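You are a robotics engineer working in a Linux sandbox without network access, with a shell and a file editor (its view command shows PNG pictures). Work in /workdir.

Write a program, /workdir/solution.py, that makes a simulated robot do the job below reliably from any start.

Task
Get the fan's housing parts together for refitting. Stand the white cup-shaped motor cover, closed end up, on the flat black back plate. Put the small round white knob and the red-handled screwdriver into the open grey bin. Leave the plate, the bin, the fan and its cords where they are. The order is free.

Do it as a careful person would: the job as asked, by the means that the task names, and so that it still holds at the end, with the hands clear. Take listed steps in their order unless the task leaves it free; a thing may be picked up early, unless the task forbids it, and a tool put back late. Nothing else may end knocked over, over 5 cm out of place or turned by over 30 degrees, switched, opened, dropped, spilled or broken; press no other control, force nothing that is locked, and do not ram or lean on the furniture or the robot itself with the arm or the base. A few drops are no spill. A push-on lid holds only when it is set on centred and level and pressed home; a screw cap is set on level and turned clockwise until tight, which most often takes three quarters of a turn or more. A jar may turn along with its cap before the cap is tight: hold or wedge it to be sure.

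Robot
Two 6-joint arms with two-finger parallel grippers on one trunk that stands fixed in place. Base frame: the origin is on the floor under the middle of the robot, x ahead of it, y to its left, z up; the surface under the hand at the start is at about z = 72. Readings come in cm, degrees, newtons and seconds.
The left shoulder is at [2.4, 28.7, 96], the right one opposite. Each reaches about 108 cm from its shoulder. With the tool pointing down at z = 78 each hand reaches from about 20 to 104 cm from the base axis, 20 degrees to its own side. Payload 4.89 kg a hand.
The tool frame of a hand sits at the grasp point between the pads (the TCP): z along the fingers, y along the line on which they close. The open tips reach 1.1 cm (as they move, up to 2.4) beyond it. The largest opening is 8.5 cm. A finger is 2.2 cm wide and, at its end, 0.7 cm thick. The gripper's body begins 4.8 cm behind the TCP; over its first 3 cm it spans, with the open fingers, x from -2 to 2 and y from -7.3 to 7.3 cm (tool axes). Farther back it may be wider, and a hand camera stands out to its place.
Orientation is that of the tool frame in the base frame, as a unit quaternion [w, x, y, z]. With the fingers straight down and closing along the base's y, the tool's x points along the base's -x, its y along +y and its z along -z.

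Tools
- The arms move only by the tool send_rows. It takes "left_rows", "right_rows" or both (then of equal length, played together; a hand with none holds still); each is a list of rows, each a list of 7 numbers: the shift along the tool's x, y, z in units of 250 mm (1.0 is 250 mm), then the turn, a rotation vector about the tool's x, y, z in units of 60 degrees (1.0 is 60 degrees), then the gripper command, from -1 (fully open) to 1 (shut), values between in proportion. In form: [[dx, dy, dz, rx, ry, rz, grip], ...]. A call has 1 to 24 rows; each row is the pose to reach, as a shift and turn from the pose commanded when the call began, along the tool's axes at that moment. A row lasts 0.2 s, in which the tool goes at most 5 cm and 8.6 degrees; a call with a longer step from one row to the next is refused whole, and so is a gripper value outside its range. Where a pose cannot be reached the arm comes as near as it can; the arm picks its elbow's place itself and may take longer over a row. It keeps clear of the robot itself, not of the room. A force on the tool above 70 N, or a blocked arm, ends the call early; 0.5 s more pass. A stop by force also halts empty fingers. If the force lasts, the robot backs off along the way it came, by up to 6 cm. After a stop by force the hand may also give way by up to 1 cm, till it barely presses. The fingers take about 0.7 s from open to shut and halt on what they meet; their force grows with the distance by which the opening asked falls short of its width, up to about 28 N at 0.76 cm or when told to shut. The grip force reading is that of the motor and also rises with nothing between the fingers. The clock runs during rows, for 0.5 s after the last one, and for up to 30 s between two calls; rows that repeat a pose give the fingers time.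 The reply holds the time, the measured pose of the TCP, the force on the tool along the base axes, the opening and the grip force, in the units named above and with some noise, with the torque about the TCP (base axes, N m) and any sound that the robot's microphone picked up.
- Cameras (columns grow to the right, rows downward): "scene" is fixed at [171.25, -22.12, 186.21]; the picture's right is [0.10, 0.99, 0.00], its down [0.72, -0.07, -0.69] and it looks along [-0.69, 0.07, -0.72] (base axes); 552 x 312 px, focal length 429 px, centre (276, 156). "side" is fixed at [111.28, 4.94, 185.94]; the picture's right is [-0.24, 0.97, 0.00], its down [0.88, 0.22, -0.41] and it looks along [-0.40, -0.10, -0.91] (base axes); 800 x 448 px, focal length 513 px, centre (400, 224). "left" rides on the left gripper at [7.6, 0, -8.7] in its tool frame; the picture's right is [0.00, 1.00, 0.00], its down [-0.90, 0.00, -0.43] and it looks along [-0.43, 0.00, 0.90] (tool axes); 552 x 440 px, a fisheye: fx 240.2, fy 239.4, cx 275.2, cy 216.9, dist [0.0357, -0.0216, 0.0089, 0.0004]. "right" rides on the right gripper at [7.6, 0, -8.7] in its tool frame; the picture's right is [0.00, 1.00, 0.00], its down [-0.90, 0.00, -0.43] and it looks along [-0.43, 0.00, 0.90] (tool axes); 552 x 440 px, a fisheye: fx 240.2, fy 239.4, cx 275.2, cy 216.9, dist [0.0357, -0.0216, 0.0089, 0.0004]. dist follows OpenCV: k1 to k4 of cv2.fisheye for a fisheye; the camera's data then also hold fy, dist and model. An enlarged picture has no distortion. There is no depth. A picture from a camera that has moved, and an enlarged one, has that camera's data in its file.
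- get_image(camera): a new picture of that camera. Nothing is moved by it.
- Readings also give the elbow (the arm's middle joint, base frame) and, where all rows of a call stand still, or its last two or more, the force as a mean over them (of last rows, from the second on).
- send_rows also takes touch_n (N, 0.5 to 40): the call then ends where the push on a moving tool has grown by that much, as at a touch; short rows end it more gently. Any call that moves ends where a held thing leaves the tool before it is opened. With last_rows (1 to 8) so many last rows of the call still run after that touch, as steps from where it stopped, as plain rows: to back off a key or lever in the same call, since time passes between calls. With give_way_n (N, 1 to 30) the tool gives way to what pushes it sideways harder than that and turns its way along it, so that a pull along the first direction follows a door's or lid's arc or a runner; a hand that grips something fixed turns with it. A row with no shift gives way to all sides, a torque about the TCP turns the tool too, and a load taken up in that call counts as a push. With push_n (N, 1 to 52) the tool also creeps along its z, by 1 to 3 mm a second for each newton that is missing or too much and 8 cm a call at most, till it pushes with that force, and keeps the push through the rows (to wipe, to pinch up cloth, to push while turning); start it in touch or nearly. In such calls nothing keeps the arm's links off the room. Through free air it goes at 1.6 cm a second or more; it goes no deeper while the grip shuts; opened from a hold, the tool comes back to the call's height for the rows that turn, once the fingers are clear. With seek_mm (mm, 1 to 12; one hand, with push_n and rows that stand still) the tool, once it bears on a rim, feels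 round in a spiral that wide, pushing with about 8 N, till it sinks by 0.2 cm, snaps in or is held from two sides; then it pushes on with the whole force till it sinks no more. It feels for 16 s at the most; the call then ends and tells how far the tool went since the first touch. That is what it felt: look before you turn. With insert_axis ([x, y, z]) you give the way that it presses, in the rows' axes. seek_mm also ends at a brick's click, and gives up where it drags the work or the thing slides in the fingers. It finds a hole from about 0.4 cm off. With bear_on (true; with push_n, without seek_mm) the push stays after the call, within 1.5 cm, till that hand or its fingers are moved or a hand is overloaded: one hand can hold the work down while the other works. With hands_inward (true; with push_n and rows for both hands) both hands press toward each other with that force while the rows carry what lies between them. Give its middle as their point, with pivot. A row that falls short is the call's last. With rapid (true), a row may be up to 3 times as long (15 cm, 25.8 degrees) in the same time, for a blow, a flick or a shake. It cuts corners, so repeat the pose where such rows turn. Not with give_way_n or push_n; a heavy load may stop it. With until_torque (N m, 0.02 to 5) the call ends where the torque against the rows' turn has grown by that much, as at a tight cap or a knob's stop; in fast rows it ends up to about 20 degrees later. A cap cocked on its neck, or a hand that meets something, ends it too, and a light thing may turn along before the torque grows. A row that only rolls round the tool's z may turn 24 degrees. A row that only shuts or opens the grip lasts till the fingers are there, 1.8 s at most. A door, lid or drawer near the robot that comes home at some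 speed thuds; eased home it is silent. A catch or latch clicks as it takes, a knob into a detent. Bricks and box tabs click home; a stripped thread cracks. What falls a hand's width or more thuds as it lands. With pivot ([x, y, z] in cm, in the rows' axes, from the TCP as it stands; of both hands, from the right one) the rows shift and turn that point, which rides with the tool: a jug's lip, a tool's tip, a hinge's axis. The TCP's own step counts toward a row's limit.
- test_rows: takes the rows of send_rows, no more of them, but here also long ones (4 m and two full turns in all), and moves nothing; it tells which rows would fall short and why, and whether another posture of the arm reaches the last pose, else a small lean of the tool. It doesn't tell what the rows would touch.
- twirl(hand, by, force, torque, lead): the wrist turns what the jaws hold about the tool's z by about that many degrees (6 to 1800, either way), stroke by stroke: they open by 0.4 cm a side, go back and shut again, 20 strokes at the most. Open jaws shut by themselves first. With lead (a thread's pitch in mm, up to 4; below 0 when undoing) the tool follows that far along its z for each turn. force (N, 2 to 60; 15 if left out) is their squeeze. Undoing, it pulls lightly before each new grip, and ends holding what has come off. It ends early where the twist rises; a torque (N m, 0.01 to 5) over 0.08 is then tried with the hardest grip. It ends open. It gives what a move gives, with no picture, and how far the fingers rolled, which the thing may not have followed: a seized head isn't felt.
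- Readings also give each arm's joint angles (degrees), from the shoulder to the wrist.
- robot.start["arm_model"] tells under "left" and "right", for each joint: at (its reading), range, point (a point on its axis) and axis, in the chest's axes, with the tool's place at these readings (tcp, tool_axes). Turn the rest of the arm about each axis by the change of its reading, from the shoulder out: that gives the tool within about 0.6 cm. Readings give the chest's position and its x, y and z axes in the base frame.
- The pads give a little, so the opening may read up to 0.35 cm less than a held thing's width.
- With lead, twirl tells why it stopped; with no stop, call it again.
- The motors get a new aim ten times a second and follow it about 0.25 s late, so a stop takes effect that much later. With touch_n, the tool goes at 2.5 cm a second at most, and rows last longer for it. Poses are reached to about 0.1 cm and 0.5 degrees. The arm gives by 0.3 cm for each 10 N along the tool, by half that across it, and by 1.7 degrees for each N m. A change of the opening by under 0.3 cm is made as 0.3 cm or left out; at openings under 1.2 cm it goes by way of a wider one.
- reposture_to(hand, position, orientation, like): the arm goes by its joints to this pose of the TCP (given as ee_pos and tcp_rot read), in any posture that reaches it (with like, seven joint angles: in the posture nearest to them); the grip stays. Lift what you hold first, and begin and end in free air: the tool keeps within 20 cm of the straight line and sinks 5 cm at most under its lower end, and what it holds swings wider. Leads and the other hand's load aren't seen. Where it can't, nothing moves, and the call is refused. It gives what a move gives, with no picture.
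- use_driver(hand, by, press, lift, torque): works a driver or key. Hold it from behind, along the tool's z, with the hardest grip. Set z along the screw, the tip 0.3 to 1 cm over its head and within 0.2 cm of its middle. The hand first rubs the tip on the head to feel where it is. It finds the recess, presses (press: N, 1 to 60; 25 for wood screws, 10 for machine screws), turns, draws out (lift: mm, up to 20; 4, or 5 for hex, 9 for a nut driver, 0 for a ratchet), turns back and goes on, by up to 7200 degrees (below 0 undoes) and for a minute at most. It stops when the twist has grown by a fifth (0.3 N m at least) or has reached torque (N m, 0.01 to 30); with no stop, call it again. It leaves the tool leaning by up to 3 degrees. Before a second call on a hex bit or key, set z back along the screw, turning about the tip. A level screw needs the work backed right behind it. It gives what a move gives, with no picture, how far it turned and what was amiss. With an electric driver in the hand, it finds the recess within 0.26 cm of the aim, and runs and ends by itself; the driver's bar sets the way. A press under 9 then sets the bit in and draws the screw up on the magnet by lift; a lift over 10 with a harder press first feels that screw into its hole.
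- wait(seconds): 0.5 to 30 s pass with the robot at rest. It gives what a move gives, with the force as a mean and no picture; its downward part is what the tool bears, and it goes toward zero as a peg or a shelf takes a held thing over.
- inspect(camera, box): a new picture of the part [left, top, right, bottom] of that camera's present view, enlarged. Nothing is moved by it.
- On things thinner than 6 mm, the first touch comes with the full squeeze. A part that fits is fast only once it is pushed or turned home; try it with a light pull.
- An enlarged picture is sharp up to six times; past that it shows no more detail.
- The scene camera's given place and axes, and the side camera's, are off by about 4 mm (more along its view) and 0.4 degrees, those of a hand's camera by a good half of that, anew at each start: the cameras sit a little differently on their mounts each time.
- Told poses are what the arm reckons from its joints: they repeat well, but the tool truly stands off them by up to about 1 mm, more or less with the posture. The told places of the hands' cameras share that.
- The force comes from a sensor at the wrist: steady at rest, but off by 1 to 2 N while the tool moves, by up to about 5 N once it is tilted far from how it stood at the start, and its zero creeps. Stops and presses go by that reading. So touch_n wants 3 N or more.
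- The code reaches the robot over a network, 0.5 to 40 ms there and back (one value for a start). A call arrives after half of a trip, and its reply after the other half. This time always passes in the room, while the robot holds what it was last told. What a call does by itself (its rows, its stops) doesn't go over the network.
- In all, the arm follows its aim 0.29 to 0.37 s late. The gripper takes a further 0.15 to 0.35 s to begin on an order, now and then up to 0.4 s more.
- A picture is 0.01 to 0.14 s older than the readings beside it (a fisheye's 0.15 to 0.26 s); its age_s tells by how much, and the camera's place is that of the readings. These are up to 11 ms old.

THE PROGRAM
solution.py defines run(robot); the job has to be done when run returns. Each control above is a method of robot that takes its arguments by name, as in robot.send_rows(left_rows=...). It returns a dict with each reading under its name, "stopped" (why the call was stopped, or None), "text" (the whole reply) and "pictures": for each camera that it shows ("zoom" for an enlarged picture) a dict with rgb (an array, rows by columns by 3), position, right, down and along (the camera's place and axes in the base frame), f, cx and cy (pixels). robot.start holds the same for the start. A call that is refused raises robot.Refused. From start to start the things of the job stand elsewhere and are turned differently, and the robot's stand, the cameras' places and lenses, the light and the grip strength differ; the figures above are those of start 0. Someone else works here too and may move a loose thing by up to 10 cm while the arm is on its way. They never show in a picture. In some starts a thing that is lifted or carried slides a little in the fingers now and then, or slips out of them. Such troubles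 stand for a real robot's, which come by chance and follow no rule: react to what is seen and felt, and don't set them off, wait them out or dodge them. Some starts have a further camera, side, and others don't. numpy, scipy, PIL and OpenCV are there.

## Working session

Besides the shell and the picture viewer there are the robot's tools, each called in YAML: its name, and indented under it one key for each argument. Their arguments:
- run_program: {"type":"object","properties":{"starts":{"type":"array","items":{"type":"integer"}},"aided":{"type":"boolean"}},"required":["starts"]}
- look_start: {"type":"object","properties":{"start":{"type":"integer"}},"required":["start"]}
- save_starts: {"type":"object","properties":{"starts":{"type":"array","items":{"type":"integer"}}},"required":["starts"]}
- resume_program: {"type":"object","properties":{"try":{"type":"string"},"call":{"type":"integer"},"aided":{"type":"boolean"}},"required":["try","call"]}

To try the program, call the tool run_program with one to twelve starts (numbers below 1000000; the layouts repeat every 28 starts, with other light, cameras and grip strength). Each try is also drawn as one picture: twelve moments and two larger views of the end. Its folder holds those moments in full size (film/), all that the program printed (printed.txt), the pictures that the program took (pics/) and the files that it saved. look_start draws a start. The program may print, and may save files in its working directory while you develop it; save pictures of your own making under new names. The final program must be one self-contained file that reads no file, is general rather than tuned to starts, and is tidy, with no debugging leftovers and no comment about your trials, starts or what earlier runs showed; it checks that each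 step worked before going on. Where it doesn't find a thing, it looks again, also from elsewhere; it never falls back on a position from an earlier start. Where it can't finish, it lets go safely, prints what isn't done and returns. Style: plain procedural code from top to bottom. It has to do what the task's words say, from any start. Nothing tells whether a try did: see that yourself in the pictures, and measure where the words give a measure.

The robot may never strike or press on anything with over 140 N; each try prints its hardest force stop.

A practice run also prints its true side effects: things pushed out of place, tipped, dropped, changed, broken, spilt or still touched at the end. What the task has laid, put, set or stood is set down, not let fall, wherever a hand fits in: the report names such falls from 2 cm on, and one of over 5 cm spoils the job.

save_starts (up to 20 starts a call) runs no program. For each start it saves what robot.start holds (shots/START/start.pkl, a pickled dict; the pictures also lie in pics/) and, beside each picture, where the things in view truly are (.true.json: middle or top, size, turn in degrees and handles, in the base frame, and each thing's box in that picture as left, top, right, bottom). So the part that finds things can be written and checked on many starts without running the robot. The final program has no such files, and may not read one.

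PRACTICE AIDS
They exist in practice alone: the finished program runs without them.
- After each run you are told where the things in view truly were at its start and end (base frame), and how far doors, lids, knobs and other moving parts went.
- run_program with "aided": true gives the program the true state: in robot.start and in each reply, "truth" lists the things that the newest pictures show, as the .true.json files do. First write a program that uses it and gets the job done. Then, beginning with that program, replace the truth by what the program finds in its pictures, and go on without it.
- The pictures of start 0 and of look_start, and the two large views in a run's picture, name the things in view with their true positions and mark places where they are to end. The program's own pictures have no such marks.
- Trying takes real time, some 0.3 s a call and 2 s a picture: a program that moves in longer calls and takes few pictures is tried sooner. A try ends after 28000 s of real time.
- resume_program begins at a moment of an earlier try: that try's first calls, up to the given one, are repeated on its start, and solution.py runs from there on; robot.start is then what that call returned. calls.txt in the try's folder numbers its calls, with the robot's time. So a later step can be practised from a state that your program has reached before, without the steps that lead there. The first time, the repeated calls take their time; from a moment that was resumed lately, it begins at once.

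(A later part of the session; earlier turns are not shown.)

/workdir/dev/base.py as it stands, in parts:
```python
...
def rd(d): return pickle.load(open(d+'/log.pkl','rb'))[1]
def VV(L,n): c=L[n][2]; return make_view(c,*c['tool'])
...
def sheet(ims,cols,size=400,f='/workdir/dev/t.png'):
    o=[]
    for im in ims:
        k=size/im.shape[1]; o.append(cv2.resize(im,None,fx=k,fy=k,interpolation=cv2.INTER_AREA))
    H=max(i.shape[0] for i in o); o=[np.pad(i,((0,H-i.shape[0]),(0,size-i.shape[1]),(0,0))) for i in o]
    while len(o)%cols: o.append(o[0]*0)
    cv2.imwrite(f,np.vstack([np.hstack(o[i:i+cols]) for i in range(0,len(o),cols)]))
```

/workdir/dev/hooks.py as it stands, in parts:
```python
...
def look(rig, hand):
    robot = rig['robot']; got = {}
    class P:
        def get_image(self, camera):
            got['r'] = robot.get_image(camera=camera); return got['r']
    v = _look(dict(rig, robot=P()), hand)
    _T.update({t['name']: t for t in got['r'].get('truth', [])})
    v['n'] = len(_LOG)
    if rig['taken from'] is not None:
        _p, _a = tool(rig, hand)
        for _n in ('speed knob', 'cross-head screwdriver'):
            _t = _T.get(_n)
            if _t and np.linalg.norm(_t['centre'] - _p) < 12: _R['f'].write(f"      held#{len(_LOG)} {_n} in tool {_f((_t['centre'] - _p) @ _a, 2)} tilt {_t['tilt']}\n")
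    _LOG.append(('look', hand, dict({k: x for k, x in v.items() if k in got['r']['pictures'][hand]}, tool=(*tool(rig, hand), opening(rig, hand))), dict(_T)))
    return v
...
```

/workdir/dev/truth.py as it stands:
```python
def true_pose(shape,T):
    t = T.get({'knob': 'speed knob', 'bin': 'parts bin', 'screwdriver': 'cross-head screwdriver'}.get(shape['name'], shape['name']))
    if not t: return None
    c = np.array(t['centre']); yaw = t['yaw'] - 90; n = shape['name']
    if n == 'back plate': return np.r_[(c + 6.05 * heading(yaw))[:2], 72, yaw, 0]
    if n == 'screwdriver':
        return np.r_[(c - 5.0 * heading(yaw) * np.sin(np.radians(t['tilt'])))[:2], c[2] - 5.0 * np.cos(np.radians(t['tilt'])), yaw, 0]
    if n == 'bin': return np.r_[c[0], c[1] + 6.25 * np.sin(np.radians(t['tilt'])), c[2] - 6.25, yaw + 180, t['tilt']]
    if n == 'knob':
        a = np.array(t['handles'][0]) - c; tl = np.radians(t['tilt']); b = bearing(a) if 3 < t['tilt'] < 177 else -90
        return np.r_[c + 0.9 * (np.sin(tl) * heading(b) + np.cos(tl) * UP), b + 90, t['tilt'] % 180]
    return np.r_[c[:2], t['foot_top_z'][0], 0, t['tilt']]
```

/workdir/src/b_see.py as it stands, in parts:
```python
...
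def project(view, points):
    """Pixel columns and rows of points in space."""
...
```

View /workdir/runs/020_start51/film.png

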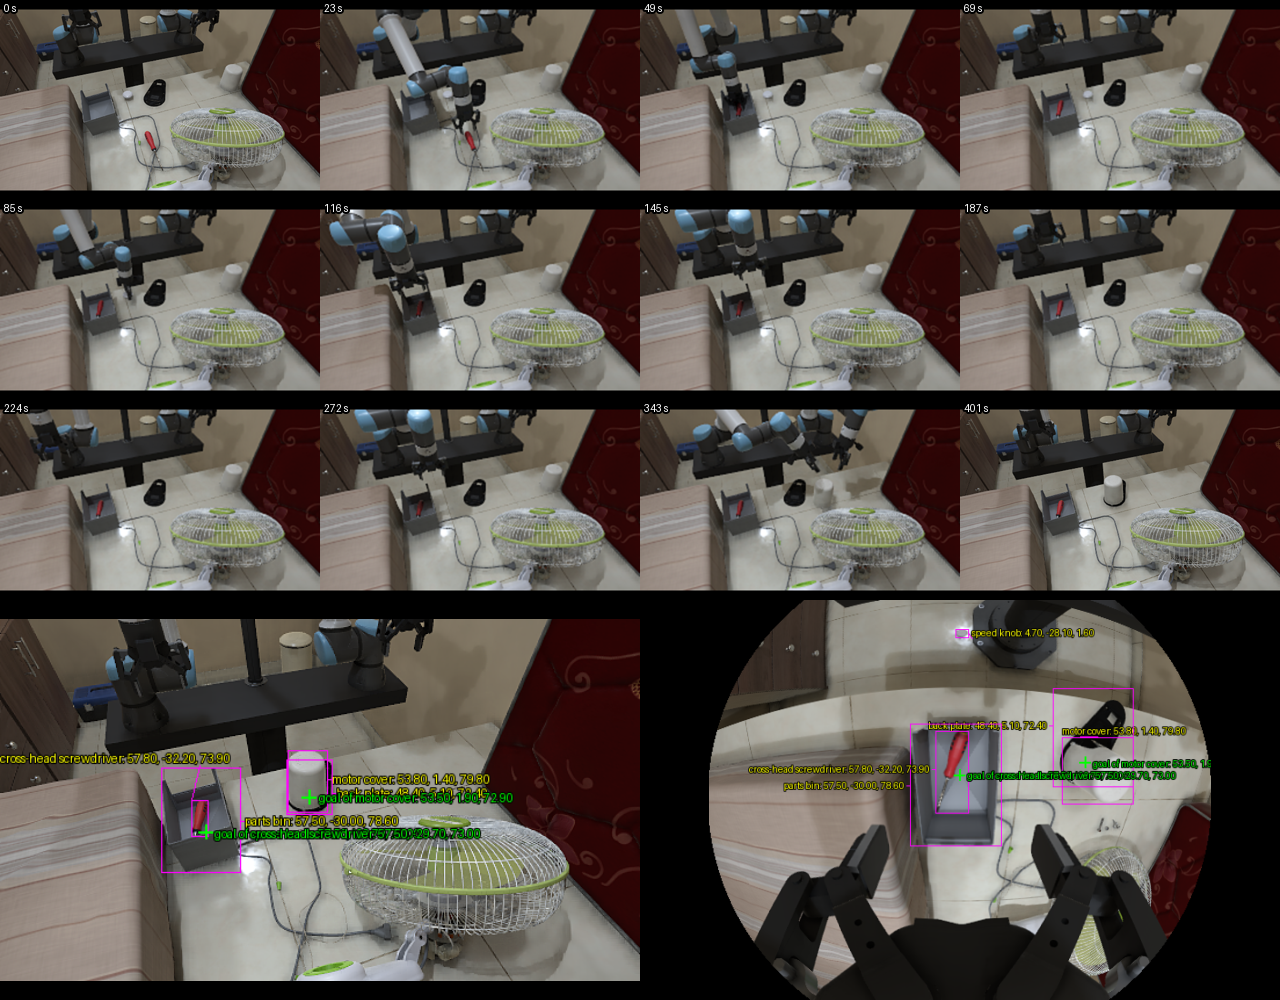

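```bash
cd /workdir; for d in runs/01[456]_* runs/020_*; do echo -n "${d#runs/} "; grep held $d/trace.txt | grep -v stopped | sed 's/.*held#[0-9]* //; s/cross-head screwdriver/S/; s/speed knob/K/; s/ in tool//' | tr '\n' ';'; echo; done; cat > dev/t14.py <<'EOF'
exec(open('/workdir/dev/base.py').read())
for d in ('016_start51','020_start51'):
    for e in rd('runs/'+d):
        if e[0]=='move' and 84<e[2]['time']<100: r=e[2]; print(d,r['time'],r['right_ee_pos'],r['right_gripper_width'],r['right_gripper_force'],{k:v for k,v in r.items() if 'sound' in k})
EOF
python dev/t14.py
```

```text
014_start29 S [-4.65 -0.03 2.71] tilt 94;K [-0.07 -0.06 1.38] tilt 10;
014_start30 S [-4.65 -0.04 2.71] tilt 94;K [0.03 0.04 0.26] tilt 168;
014_start33 S [-4.63 0.03 2.72] tilt 94;K [0.00 -0.02 1.44] tilt 14;
014_start34 S [-4.66 0.00 2.74] tilt 94;K [0.20 -0.03 1.45] tilt 17;
014_start39 S [-4.74 -0.02 2.64] tilt 94;K [0.20 0.02 1.37] tilt 14;
014_start40 S [-4.50 -0.10 3.12] tilt 96;K [-0.06 0.04 1.26] tilt 16;
015_start41 S [-4.51 0.05 2.64] tilt 94;K [-0.15 -0.05 1.53] tilt 11;
015_start42 S [-4.65 -0.02 2.68] tilt 94;K [-0.18 -0.07 0.22] tilt 12;
015_start43 S [-4.66 0.02 2.63] tilt 94;K [0.09 0.08 1.31] tilt 14;
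015_start44 S [-4.87 0.00 2.67] tilt 94;K [0.08 -0.05 0.32] tilt 162;
015_start45 S [-4.94 -0.04 2.70] tilt 93;K [-0.00 0.13 1.36] tilt 15;
015_start46 S [-4.68 0.04 2.68] tilt 94;K [0.02 -0.04 1.41] tilt 13;
015_start47 S [-4.77 0.03 2.79] tilt 94;K [-0.09 -0.10 1.43] tilt 13;
015_start48 S [-4.64 0.01 2.70] tilt 94;K [-0.07 -0.08 1.35] tilt 9;
016_start46 S [-4.46 0.02 3.31] tilt 97;K [-0.02 -0.01 1.39] tilt 12;
016_start49 S [-4.64 -0.03 2.65] tilt 94;K [0.05 0.02 1.26] tilt 14;
016_start50 S [-4.50 -0.03 3.27] tilt 97;K [0.11 0.02 1.31] tilt 13;
016_start51 S [-4.47 0.02 3.81] tilt 99;K [0.01 0.04 1.46] tilt 10;
016_start52 S [-4.77 -0.06 2.69] tilt 94;K [-0.03 0.05 0.08] tilt 171;
016_start53 S [-4.71 0.02 2.73] tilt 94;K [-0.06 -0.04 1.38] tilt 13;
016_start54 S [-4.71 0.08 2.72] tilt 95;K [0.23 0.03 0.30] tilt 169;
016_start55 S [-4.40 -0.05 3.63] tilt 98;K [0.00 -0.04 1.49] tilt 14;
020_start10 S [-4.66 0.02 2.74] tilt 94;K [-0.03 0.08 0.20] tilt 15;
020_start13 S [-4.70 -0.05 2.67] tilt 94;K [0.01 0.01 0.19] tilt 167;
020_start21 S [-4.77 -0.05 2.78] tilt 95;K [0.06 0.02 1.40] tilt 13;
020_start27 S [-4.81 -0.03 2.74] tilt 94;K [-0.05 0.06 1.30] tilt 15;
020_start3 S [-4.46 0.08 2.71] tilt 94;K [0.07 0.00 1.48] tilt 15;
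020_start4 S [-4.69 0.00 2.69] tilt 94;K [-0.18 -0.08 1.43] tilt 10;
020_start51 S [-4.85 -0.00 2.65] tilt 94;
020_start54 S [-4.77 0.04 2.68] tilt 94;K [0.26 -0.02 0.24] tilt 170;
020_start7 S [-4.64 0.01 2.73] tilt 94;K [0.07 -0.01 1.53] tilt 14;
020_start8 S [-4.68 -0.06 2.66] tilt 94;K [-0.01 0.06 1.40] tilt 14;
016_start51 85.0 [47.01, -13.05, 79.14] 6.16 38.6 {}
016_start51 86.8 [47.0, -13.13, 91.2] 6.16 38.4 {}
016_start51 88.8 [55.91, -27.67, 91.03] 6.16 38.9 {}
016_start51 95.7 [55.84, -26.99, 77.04] 6.16 38.7 {}
016_start51 97.2 [55.87, -26.83, 75.92] 6.16 38.8 {}
016_start51 98.9 [55.87, -26.83, 75.92] 7.44 0.1 {}
020_start51 85.2 [46.99, -12.97, 75.19] 8.52 0.0 {}
020_start51 87.0 [46.99, -12.97, 75.19] 6.16 39.0 {}
020_start51 88.9 [46.96, -12.98, 79.19] 6.16 38.4 {}
020_start51 90.7 [46.93, -13.02, 91.19] 6.16 38.3 {}
020_start51 91.8 [51.85, -21.08, 91.08] 3.32 1.9 {}
020_start51 93.7 [50.66, -21.27, 103.0] 2.56 0.1 {}
020_start51 95.3 [47.0, -12.98, 103.19] 2.56 0.1 {}
```

```bash
cd /workdir; cat > dev/t8.py <<'EOF'
exec(open('/workdir/dev/base.py').read())
ims=[]
for d in ('020_start54','020_start13','020_start10','020_start7'):
    L=rd('runs/'+d)
    I=[i for i,e in enumerate(L) if e[0]=='fit' and e[1]=='knob']
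    pick=[I[-2],I[-1]]
    for i in pick:
        for n in L[i][2][:1]:
            v=VV(L,n); u,w=project(v,L[i][3][:3]); u,w=int(u),int(w); r=70
            im=np.pad(v['rgb'][...,::-1],((r,r),(r,r),(0,0)))[w:w+2*r,u:u+2*r]; ims.append(cv2.resize(im,None,fx=3,fy=3,interpolation=cv2.INTER_CUBIC))
    n=[i for i,e in enumerate(L) if e[0]=='fit' and e[1]=='bin' and 'a' and e[5][1]==11.0][-1]
    v=VV(L,L[n][2][0]); ims.append(cv2.resize(v['rgb'][150:370,166:386,::-1],None,fx=2,fy=2))
    print(d,[ (k,t['size'],t['centre'],t['tilt']) for k,t in L[I[-2]-1][3].items() if 'knob' in k])
sheet(ims,3,400)
EOF
python dev/t8.py; for d in 020_start10 015_start42 020_start13; do grep -A7 "held.*knob" runs/$d/trace.txt | cut -c1-150; done
```

```text
020_start54 [('speed knob', [6.2, 6.2, 3.5], [60.6, -6.9, 73.7], 180)]
020_start13 [('speed knob', [6.2, 6.2, 3.5], [61.7, -23.8, 73.7], 180)]
020_start10 [('speed knob', [6.2, 6.2, 3.5], [52.7, -25.1, 73.7], 0)]
020_start7 [('speed knob', [6.2, 6.2, 3.5], [48.8, -21.7, 73.7], 0)]
      held#60 speed knob in tool [-0.03 0.08 0.20] tilt 15
      see#61 bin [52.6 -39.5 72.3 0.6 3.4] score 0.54 err [0.06 0.27 -0.05 -0.38 0.40] 1.4s
104.2 bring_to_bin/set_in_bin R[51.1 -37.0 77.1] F[0.2 -0.4 -0.2] w6.05 
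106.3 bring_to_bin/set_in_bin R[51.2 -37.0 75.1] F[1.0 -0.3 1.3] w6.05 stopped in row 7 (right hand): the force on the tool changed by as much as was 
107.8 let_go/set_opening R[51.2 -37.0 75.1] F[0.0 0.0 0.2] w7.4 
110.3 bring_to_bin/back_out R[51.2 -37.9 91.1] F[0.4 -0.3 -0.2] w7.4 
111.6 back_out/rise R[50.6 -38.0 94.0] F[0.8 -0.3 -0.6] w7.4 
115.5 bring_to_bin/view_bin R[60.7 -39.7 99.0] F[-0.1 0.0 0.5] w8.51 
      held#53 speed knob in tool [-0.18 -0.07 0.22] tilt 12
96.2 bring_to_bin/set_in_bin R[66.0 -37.1 77.1] F[-0.9 0.3 0.0] w6.16 
98.3 bring_to_bin/set_in_bin R[66.0 -37.0 75.1] F[0.2 0.5 2.0] w6.16 stopped in row 7 (right hand): the force on the tool changed by as much as was as
99.8 let_go/set_opening R[66.0 -37.0 75.1] F[-0.3 0.6 0.4] w7.52 
102.3 bring_to_bin/back_out R[66.0 -37.9 91.0] F[-0.3 0.5 -0.1] w7.52 
103.7 back_out/rise R[65.5 -38.1 94.0] F[-0.2 0.6 0.4] w7.52 
107.6 bring_to_bin/view_bin R[75.5 -39.6 99.0] F[0.6 0.4 -0.2] w8.53 
      see#61 bin [67.3 -39.3 72.3 1.1 2.6] score 0.54 err [-0.10 0.24 -0.05 0.12 0.60] 0.8s
      held#80 speed knob in tool [0.01 0.01 0.19] tilt 167
      see#81 bin [72.5 -44.4 72.3 1.0 3.1] score 0.51 err [-0.04 0.31 -0.05 0.00 0.10] 0.4s
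136.9 bring_to_bin/set_in_bin R[70.9 -42.0 77.1] F[-0.7 -1.0 0.0] w6.12 
138.9 bring_to_bin/set_in_bin R[71.0 -42.0 75.1] F[0.7 0.2 2.0] w6.12 stopped in row 7 (right hand): the force on the tool changed by as much as was a
140.5 let_go/set_opening R[71.0 -42.0 75.1] F[0.5 0.1 0.8] w7.42 
142.9 bring_to_bin/back_out R[70.9 -42.9 91.0] F[0.1 0.0 -0.3] w7.42 
144.2 back_out/rise R[70.4 -43.0 94.1] F[0.1 0.5 -0.5] w7.42 
148.0 bring_to_bin/view_bin R[80.5 -44.7 99.0] F[0.1 0.1 -0.4] w8.5 
```

View /workdir/dev/t.png

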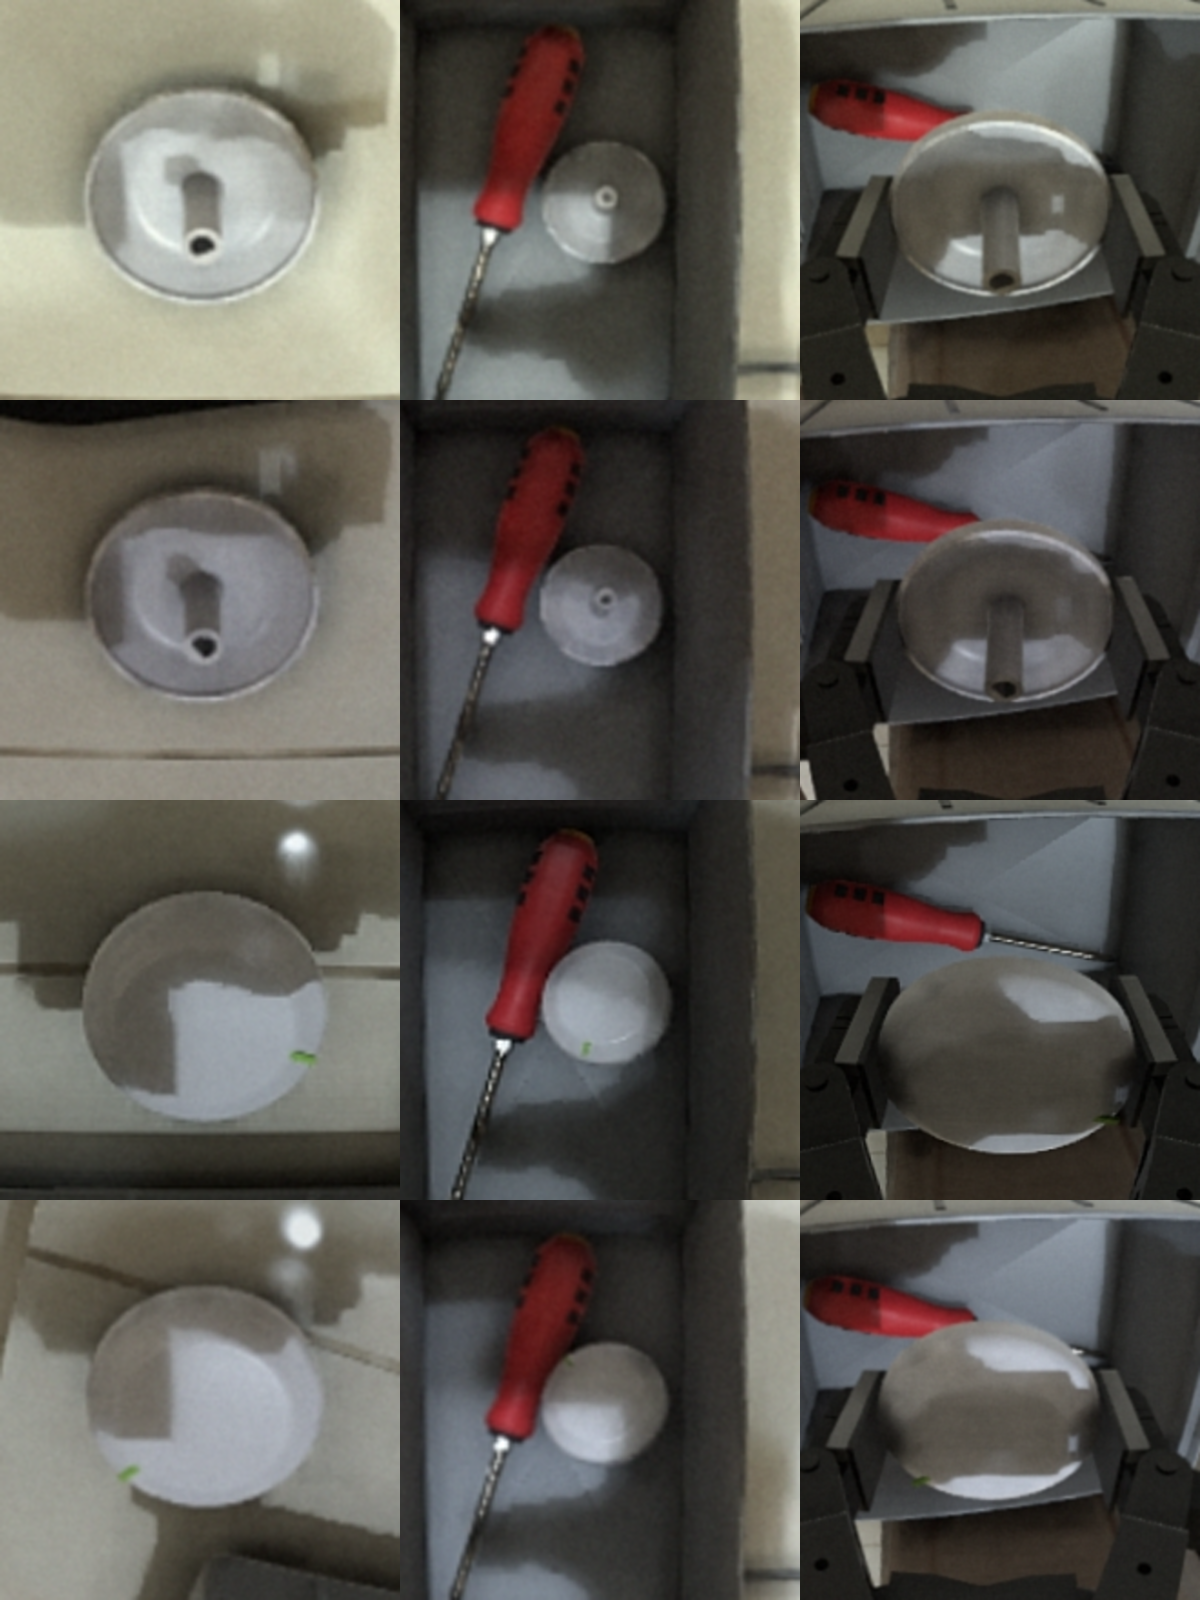

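```bash
cd /workdir; ls; ls dev src; cat dev/mk.sh; cat src/a_head.py; cat src/b_see.py
```

```text
__pycache__
dev
pics
runs
shots
solution.py
src
src_v1
src_v2
start0
dev:
base.py
dump.py
e1.py
e2.py
e3.py
e4.py
e5.py
e6.py
ev.py
fits.py
hooks.py
hooks_v1.py
ik.py
inbin.pkl
lib0.py
list.py
m_left_0.png
m_left_1.png
m_left_2.png
m_left_3.png
m_right_0.png
m_right_1.png
m_right_2.png
m_right_3.png
m_scene_0.png
m_scene_1.png
m_scene_2.png
m_side_0.png
m_side_1.png
m_side_2.png
m_side_3.png
m_side_4.png
meas.py
meas2.py
mk.sh
mont.py
ortho.py
sum.py
t.png
t1.py
t10.py
t11.py
t12.py
t13.py
t14.py
t2.py
t3.py
t4.py
t5.py
t6.py
t7.py
t8.py
t9.py
tile.py
truth.py

src:
a_head.py
b_see.py
c_move.py
d_bin.py
e_cover.py
#!/bin/bash
cd /workdir; cat src/[a-z]_*.py > solution.py; [ "$1" = final ] || cat dev/hooks.py >> solution.py; python -m py_compile solution.py && wc -l solution.py
"""Stand the motor cover on the back plate; put the knob and the screwdriver into the bin.

The right hand carries the screwdriver and the knob.  The cover is wider than the jaws open,
so the left hand slides it up to the plate and both hands lift it between their open fingers.
Things are found by matching their outlines in the hand cameras' pictures.
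Lengths are in cm, angles in degrees, forces in N, all in the base frame.
"""
import math
from functools import partial

import cv2
import numpy as np
from scipy.spatial.transform import Rotation

TABLE = 72.0
UP = np.array([0.0, 0.0, 1.0])
FINGERS_DOWN = np.diag([-1.0, 1.0, -1.0])
FULL_OPENING = 8.5
HANDS = ("left", "right")
ATTEMPTS = 5
TOUCH = 4.0

CLEAR_HEIGHT = 94.0
ARM_FOOT = {"left": np.array([6.0, 42.0, 96.0]), "right": np.array([6.0, -42.0, 96.0])}
PARKED = {"left": (48.0, 30.0, 112.0), "right": (48.0, -30.0, 112.0)}
LOOKOUTS = {"left": [(52, 28, 112, 10), (60, 18, 110, 6), (48, 40, 110, 16), (54, 4, 112, 6), (46, 30, 108, -4)],
            "right": [(52, -26, 112, 0), (52, -40, 110, 0), (50, -10, 110, 0), (66, -24, 108, 12), (62, -20, 102, -12)]}

SCREWDRIVER_LEAN = 16.0
HOLD_AZIMUTH, HOLD_HEIGHT, SQUEEZE = 80.0, 11.5, 12.0


# ---------------------------------------------------------------- geometry

def turn(axis, angle):
    return Rotation.from_rotvec(np.asarray(axis, float) * angle, degrees=True).as_matrix()


def heading(angle):
    angle = np.radians(angle)
    return np.stack([np.cos(angle), np.sin(angle), np.zeros_like(angle)], -1)


def bearing(vector):
    return math.degrees(math.atan2(vector[1], vector[0]))


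def wrap(angle):
    return (angle + 180.0) % 360.0 - 180.0


def at_height(place, z):
    return np.array([place[0], place[1], z], float)


def apart(a, b):
    return math.hypot(a[0] - b[0], a[1] - b[1])


def normalised(vectors):
    return vectors / (np.linalg.norm(vectors, axis=-1, keepdims=True) + 1e-9)


# ---------------------------------------------------------------- pictures

def bend(view, angle):
    k = view["dist"]
    square = angle * angle
    return angle * (1 + square * (k[0] + square * (k[1] + square * (k[2] + square * k[3]))))


def project(view, points):
    """Pixel columns and rows of points in space."""
    axes = np.stack([view["right"], view["down"], view["along"]], 1)
    x, y, z = np.moveaxis((points - view["position"]) @ axes, -1, 0)
    if view.get("model") == "fisheye":
        radius = np.hypot(x, y) + 1e-9
        scale = bend(view, np.arctan2(radius, z)) / radius
    else:
        scale = 1.0 / np.maximum(z, 0.1)
    return view["cx"] + view["f"] * x * scale, view["cy"] + view.get("fy", view["f"]) * y * scale


def pixel_rays(view):
    """The direction in space of every pixel."""
    rows, columns = np.indices(view["rgb"].shape[:2])
    x = (columns - view["cx"]) / view["f"]
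    y = (rows - view["cy"]) / view.get("fy", view["f"])
    z = np.ones_like(x)
    if view.get("model") == "fisheye":
        radius = np.hypot(x, y) + 1e-9
        angles = np.linspace(0.0, 1.8, 200)
        z = radius / np.tan(np.interp(radius, bend(view, angles), angles))
    axes = np.stack([view["right"], view["down"], view["along"]])
    return normalised(np.stack([x, y, z], -1) @ axes)


def make_view(picture, tcp, axes, opening):
    """A hand camera's picture with the mask of its free pixels and its colour classes."""
    view = dict(picture, edges={})
    view["rays"] = pixel_rays(view)
    eye = axes.T @ (view["position"] - tcp)
    rays = view["rays"] @ axes
    free = view["rays"] @ view["along"] > 0.44
    for face in (1.3, 0.0, -1.3):
        depth = (face - eye[0]) / np.minimum(rays[..., 0], -1e-3)
        side = np.abs(eye[1] + depth * rays[..., 1]) - opening / 2
        ahead = eye[2] + depth * rays[..., 2] - fingertip_reach(opening)
        finger = (ahead < 0.4) & (side > -0.4 + 0.4 * np.minimum(ahead + 3.5, 0)) & (side < 1.2 - 0.5 * ahead)
        free &= ~(finger | ((ahead < -5.0) & (side < 6.0)))
    view["free"] = free.astype(np.float32)
    colour = cv2.GaussianBlur(view["rgb"].astype(np.float32), (0, 0), 1.2)
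    grey = colour.mean(2)
    red, green, blue = np.moveaxis(colour / colour[free & (grey >= np.percentile(grey[free], 70))].mean(0), -1, 0)
    tone = (red + green + blue) / 3
    view["red"] = (red > 1.9 * np.maximum(green, blue) + 0.03).astype(np.float32)
    view["maroon"] = ((red > 1.3 * green) & (green < 0.3)).astype(np.float32)
    view["black"] = (tone < 0.27).astype(np.float32) * (1 - view["red"])
    view["grey"] = ((tone > 0.12) & (tone < 0.85) & (red < 1.25 * blue)).astype(np.float32)
    view["white"] = ((tone > 0.33) & (red < 1.7 * blue)).astype(np.float32)
    return view


def fingertip_reach(opening):
    """How far the tips stand out beyond the TCP."""
    return float(np.interp(opening, [0.0, 3.1, 6.2, 8.5], [2.4, 2.15, 1.7, 1.1]))


def edge_field(view, blur):
    """Edge direction (as a doubled angle) times distinctness, so that faint edges count fully."""
    blur = max(1.0, round(blur * 2) / 2)
    if blur not in view["edges"]:
        red, green, blue = np.moveaxis(view["rgb"].astype(np.float32), -1, 0)
        xx = yy = xy = 0.0
        for layer in (red + green + blue, red - green, red + green - 2 * blue):
            layer = cv2.GaussianBlur(layer, (0, 0), blur)
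            gx, gy = cv2.Sobel(layer, -1, 1, 0), cv2.Sobel(layer, -1, 0, 1)
            noise = np.percentile((gx * gx + gy * gy)[view["free"] > 0], 40) + 4.0 / blur ** 2
            xx, yy, xy = xx + gx * gx / noise, yy + gy * gy / noise, xy + gx * gy / noise
        size = 2 * round(blur) + 1
        strongest = cv2.dilate(xx + yy, np.ones((size, size), np.uint8)) + 12.0
        view["edges"][blur] = np.dstack([(xx - yy) / strongest, 2 * xy / strongest]) * view["free"][..., None]
    return view["edges"][blur]


def sample(layer, columns, rows):
    return cv2.remap(layer, columns.astype(np.float32), rows.astype(np.float32), cv2.INTER_LINEAR)


# ---------------------------------------------------------------- shapes
# An outline is an array of rows (point, direction, thickness) in the thing's own frame, running
# counterclockwise seen from above.  Its silhouette lies that thickness outside each point.

def arc(x, radius, z, start, end, count, thickness=0.0):
    angles = start + (end - start) * (np.arange(count) + 0.5) / count
    return np.c_[radius * heading(angles) + [x, 0, z], heading(angles + 90), np.full(count, thickness)]


def line(start, end, count, thickness=0.0):
    points = np.linspace(start, end, 2 * count + 1)[1::2]
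    return np.c_[points, np.tile(normalised(np.subtract(end, start, dtype=float)), (count, 1)), np.zeros(count) + thickness]


def patch(xs, ys, z):
    return np.array([[x, y, z] for x in xs for y in ys], float)


def polyline(corners, counts):
    return np.vstack([line(a, b, count) for a, b, count in zip(corners, corners[1:], counts)])


def rests(height, yaws=(0.0,), roll=0.0):
    return [(height, yaw, roll) for yaw in yaws]


def plate_outline():
    side = 90 + math.degrees(math.asin((PLATE_WIDE - PLATE_NARROW) / PLATE_LENGTH))
    a, b = PLATE_WIDE * heading(side), PLATE_NARROW * heading(side) - [PLATE_LENGTH, 0, 0]
    return np.vstack([arc(0, PLATE_WIDE, 0, -side, side, 20), line(a, b, 10),
                      arc(-PLATE_LENGTH, PLATE_NARROW, 0, side, 360 - side, 12), line(b * [1, -1, 1], a * [1, -1, 1], 10)])


def screwdriver_outline():
    profile = [(-5.1, 1.4), (-3.5, 1.58), (-1.0, 1.55), (1.0, 1.3), (3.0, 0.97), (4.4, 1.0)]
    parts = [arc(-5.15, 0.0, 0, 110, 250, 10, 0.9), arc(4.3, 0.0, -0.2, -50, 50, 4, 0.9),
             line([6, 0, -0.3], [15, 0, -0.8], 6, 0.3), line([15, 0, -0.8], [6, 0, -0.3], 6, 0.3)]
    for (x0, r0), (x1, r1) in zip(profile, profile[1:]):
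        radii = np.linspace(r0, r1, 7)[1::2]
        parts += [line([x0, 0, 0], [x1, 0, 0], 3, radii), line([x1, 0, 0], [x0, 0, 0], 3, radii[::-1])]
    return np.vstack(parts)


def pad_outline():
    corners = np.array([[1, 5.05, 0.2], [1, 5.05, 1], [1, 4.25, 1], [-1, 4.25, 1], [-1, 4.25, -2.6]])
    return np.vstack([polyline(corners * [1, side, 1], (3, 6, 8, 10)) for side in (1, -1)])


def bin_outline():
    rim = [[x, y, BIN_HEIGHT] for x, y in ((-11.8, -6.4), (-11.8, -7.4), (11.5, -7.4), (11.5, 7.4), (-11.8, 7.4), (-11.8, 6.4))]
    floor = [[x, y, BIN_FLOOR] for x, y in ((-11.0, -6.9), (9.65, -6.9), (9.65, 6.9), (-11.0, 6.9), (-11.0, -6.9))]
    return np.vstack([polyline(rim, (3, 16, 14, 16, 3)), polyline(floor, (10, 8, 10, 8)),
                      line([-11.85, 6.4, 6.4], [-11.85, -6.4, 6.4], 10)])


PLATE_WIDE, PLATE_NARROW, PLATE_LENGTH, PLATE_SEAT = 6.75, 4.4, 14.5, 0.6
BIN_HALF_LENGTH, BIN_HALF_WIDTH, BIN_HEIGHT, BIN_FLOOR = 11.75, 7.5, 12.6, 0.4
COVER_HEIGHT, COVER_FOOT = 14.6, 6.3
MATTRESS_BULGE = (3.0, 0.0)
HAND_HULL = np.vstack([patch([-1.1, 1.1], [-5.0, 5.0], 1.1), patch([-2, 0, 2], np.linspace(-7.3, 7.3, 9), -4.8),
                       patch([10.0], [-2.5, 0, 2.5], -8.7)])

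# A pose is (x, y, z, yaw, roll).  The origins: the middle of the knob's rim, the foot of the cover
# and of the bin, the middle of the plate's wide end, and the gripping place on the screwdriver's handle.
# The knob may rest on its stem, on its cap or tipped over on its rim.
KNOB = dict(name="knob", colour="white", steps=[1, 1, 0, 12, 0], least=0.5,
            rests=rests(2.65) + rests(0.85) + rests(2.2, range(0, 360, 20), 42.0),
            outline=arc(0, 2.75, 0, 0, 360, 48, 0.35), inside=patch([-1.4, 0, 1.4], [-1.4, 0, 1.4], 0.4))
COVER = dict(name="motor cover", colour="white", steps=[1, 1, 0, 0, 0], least=0.42, rests=rests(0.0) + rests(PLATE_SEAT), wall=(5.25, 5.9),
             outline=arc(0, 4.0, 13.3, 0, 360, 64, 1.1), inside=patch([-2.8, 0, 2.8], [-2.8, 0, 2.8], COVER_HEIGHT))
PLATE = dict(name="back plate", colour="black", steps=[1, 1, 0, 5, 0], least=0.4, rests=rests(0.0, range(0, 360, 6)),
             outline=plate_outline(), inside=patch([-10, -7, -4, 0, 4], [-3.5, 0, 3.5], 0.6))
SCREWDRIVER = dict(name="screwdriver", colour="red", steps=[1, 1, 0, 8, 0], least=0.35, rests=rests(1.55, range(0, 360, 9)),
                   outline=screwdriver_outline(), inside=patch([-4, -2, 0, 2, 4], [0], 0.4))
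BIN = dict(name="bin", colour="grey", steps=[1, 1, 0, 5, 4], least=0.35, rests=rests(0.3, range(-84, 90, 6)),
           outline=bin_outline(), inside=patch([-6, -2, 2, 6, 9], [-4, 0, 4], 8))
MATTRESS = dict(name="mattress", colour="maroon", steps=[1, 1, 0, 0, 0], least=0.35, rests=rests(0.0),
                outline=polyline([[0, 22, 0], [0, 0, 0], [26, 0, 0]], (20, 24)), inside=patch([4, 9, 14], [4, 10, 16], 0.0))
KNOB.update(approach=FULL_OPENING, shut=2.5, widths=(3.1, 6.8), lift=16.0)
SCREWDRIVER.update(approach=5.2, shut=0.0, widths=(2.3, 3.7), lift=22.0)
KNOB["in bin"] = dict(steps=[1, 1, 1, 12, 12])
SCREWDRIVER["in bin"] = dict(steps=[1, 1, 1, 8, 0])
PADS = dict(colour="free", steps=[1, 1, 1, 0, 0], outline=pad_outline(), inside=patch([0], [-4.25, 4.25], -1))


def placed(poses, points, shift=True):
    """Points of a thing's own frame at each of the poses."""
    yaw, roll = np.radians(poses[:, 3:4]), np.radians(poses[:, 4:5])
    y = points[:, 1] * np.cos(roll) - points[:, 2] * np.sin(roll)
    z = points[:, 1] * np.sin(roll) + points[:, 2] * np.cos(roll)
    world = np.stack([points[:, 0] * np.cos(yaw) - y * np.sin(yaw), points[:, 0] * np.sin(yaw) + y * np.cos(yaw), z], -1)
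    return world + poses[:, None, :3] if shift else world


def silhouette(shape, poses, eye):
    points = placed(poses, shape["outline"][:, :3])
    directions = placed(poses, shape["outline"][:, 3:6], shift=False)
    points += shape["outline"][:, 6:] * normalised(np.cross(directions, eye - points))
    if "wall" in shape:
        # Seen from the side, a cup's wall and foot take the place of the near part of its top edge.
        top, foot = shape["wall"]
        level = (eye - poses[:, :3]) * [1, 1, 0]
        distance = np.linalg.norm(level, axis=1)[:, None]
        facing = np.degrees(np.arctan2(level[:, 1:2], level[:, :1]))
        edge = top - (foot - top) * (eye[2] - poses[:, 2:3] - 13.5) / 13.0
        half = np.degrees(np.arccos(np.clip(edge / (distance + 1e-6), -1, 1)))
        angles = np.degrees(np.arctan2(shape["outline"][:, 1], shape["outline"][:, 0]))
        share = wrap(angles - facing) / (half + 1e-6)
        near = (np.abs(share) < 1) & (distance > 9)
        on_wall = (np.abs(share) > 0.25)[..., None]
        height = (0.5 + 13.0 * np.clip((np.abs(share) - 0.25) / 0.75, 0, 1))[..., None]
        outward = heading(facing + half * np.clip(share / 0.25, -1, 1))
        wall = poses[:, None, :3] + (foot + (top - foot) * (height - 0.5) / 13.0) * outward + height * UP
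        along = np.where(on_wall, UP + outward * (top - foot) / 13.0, np.cross(UP, outward))
        points, directions = np.where(near[..., None], wall, points), np.where(near[..., None], along, directions)
    return points, directions


def colour_match(shape, views, poses):
    points = placed(poses, shape["inside"])
    good = seen = 0.0
    for view in views:
        pixels = project(view, points)
        free = sample(view["free"], *pixels)
        good, seen = good + (sample(view[shape["colour"]], *pixels) * free).sum(1), seen + free.sum(1)
    return good / np.maximum(seen, 0.5 * len(shape["inside"]))


def match(shape, views, poses, slack):
    """How well the pictures show the shape at each pose, from 0 to 1, within about slack cm."""
    good = seen = 0.0
    normals = placed(poses, UP[None], shift=False)[:, 0]
    for view in views:
        points, directions = silhouette(shape, poses, view["position"])
        columns, rows = project(view, points)
        ahead = project(view, points + 0.05 * directions)
        doubled = 2 * np.arctan2(ahead[0] - columns, rows - ahead[1])
        distance = np.linalg.norm(np.median(points[:, 0], 0) - view["position"])
        field = sample(edge_field(view, slack * view["f"] / distance), columns, rows)
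        # An outline seen edge-on would fit any straight line, so it counts for less.
        facing = np.minimum(np.abs((normals * normalised(view["position"] - poses[:, :3])).sum(1)) / 0.65, 1.0)
        good = good + facing * (field[..., 0] * np.cos(doubled) + field[..., 1] * np.sin(doubled)).mean(1)
        seen = seen + sample(view["free"], columns, rows).mean(1)
    return good / np.maximum(seen, 0.7 * len(views)) * colour_match(shape, views, poses) * (0.6 + 0.4 * normals[:, 2])


def refine(shape, views, pose, slack):
    """Climb from a pose to the best match near it."""
    choices = [[0, -step, step] if step else [0] for step in shape["steps"]]
    moves = np.stack(np.meshgrid(*choices, indexing="ij"), -1).reshape(-1, 5)
    for size in (slack, slack / 2, slack / 4):
        for _ in range(12):
            scores = match(shape, views, pose + size * moves, slack)
            pose = pose + size * moves[scores.argmax()]
            if scores.argmax() == 0:
                break
    return pose, float(scores.max())


def search(shape, views, near, span, ground=TABLE):
    """The shape's best pose on the ground within span of a place, and how well it matches."""
    spacing = 1.0 if len(shape["rests"]) > 30 else 0.5
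    offsets = np.arange(-span, span, spacing)
    places = patch(near[0] + offsets, near[1] + offsets, ground)
    poses = np.vstack([np.c_[places + height * UP, np.tile((yaw, roll), (len(places), 1))] for height, yaw, roll in shape["rests"]])
    colours = np.concatenate([colour_match(shape, views, part) for part in np.array_split(poses, 1 + len(poses) // 20000)])
    poses = poses[colours >= max(0.4, 0.75 * colours.max())]
    if not len(poses):
        return None, 0.0
    scores = np.concatenate([match(shape, views, part, 0.6 * spacing) for part in np.array_split(poses, 1 + len(poses) // 4000)])
    fits = []
    for _ in range(8):
        pose = poses[scores.argmax()]
        scores[(np.hypot(*(poses - pose)[:, :2].T) < 2.0) & (np.abs(wrap(poses[:, 3] - pose[3])) < 25) & (poses[:, 2] == pose[2])] = -1
        fits.append(refine(shape, views, refine(shape, views, pose, 0.35)[0], 0.15))
    return max(fits, key=lambda fit: fit[1])


def camera_shift(picture, tcp, axes):
    """How far a hand camera sits off its stated place, in the tool frame, judged by the open pads."""
    view = dict(picture, edges={}, free=np.ones(picture["rgb"].shape[:2], np.float32))
    view.update({key: axes.T @ picture[key] for key in ("right", "down", "along")}, position=axes.T @ (picture["position"] - tcp))
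    steps = np.arange(-1.0, 1.01, 0.1)
    poses = np.stack(np.meshgrid(steps, steps, steps, [0], [0], indexing="ij"), -1).reshape(-1, 5)
    pose, score = refine(PADS, [view], poses[match(PADS, [view], poses, 0.08).argmax()], 0.04)
    return -pose[:3] if score > 0.4 else np.zeros(3)
```

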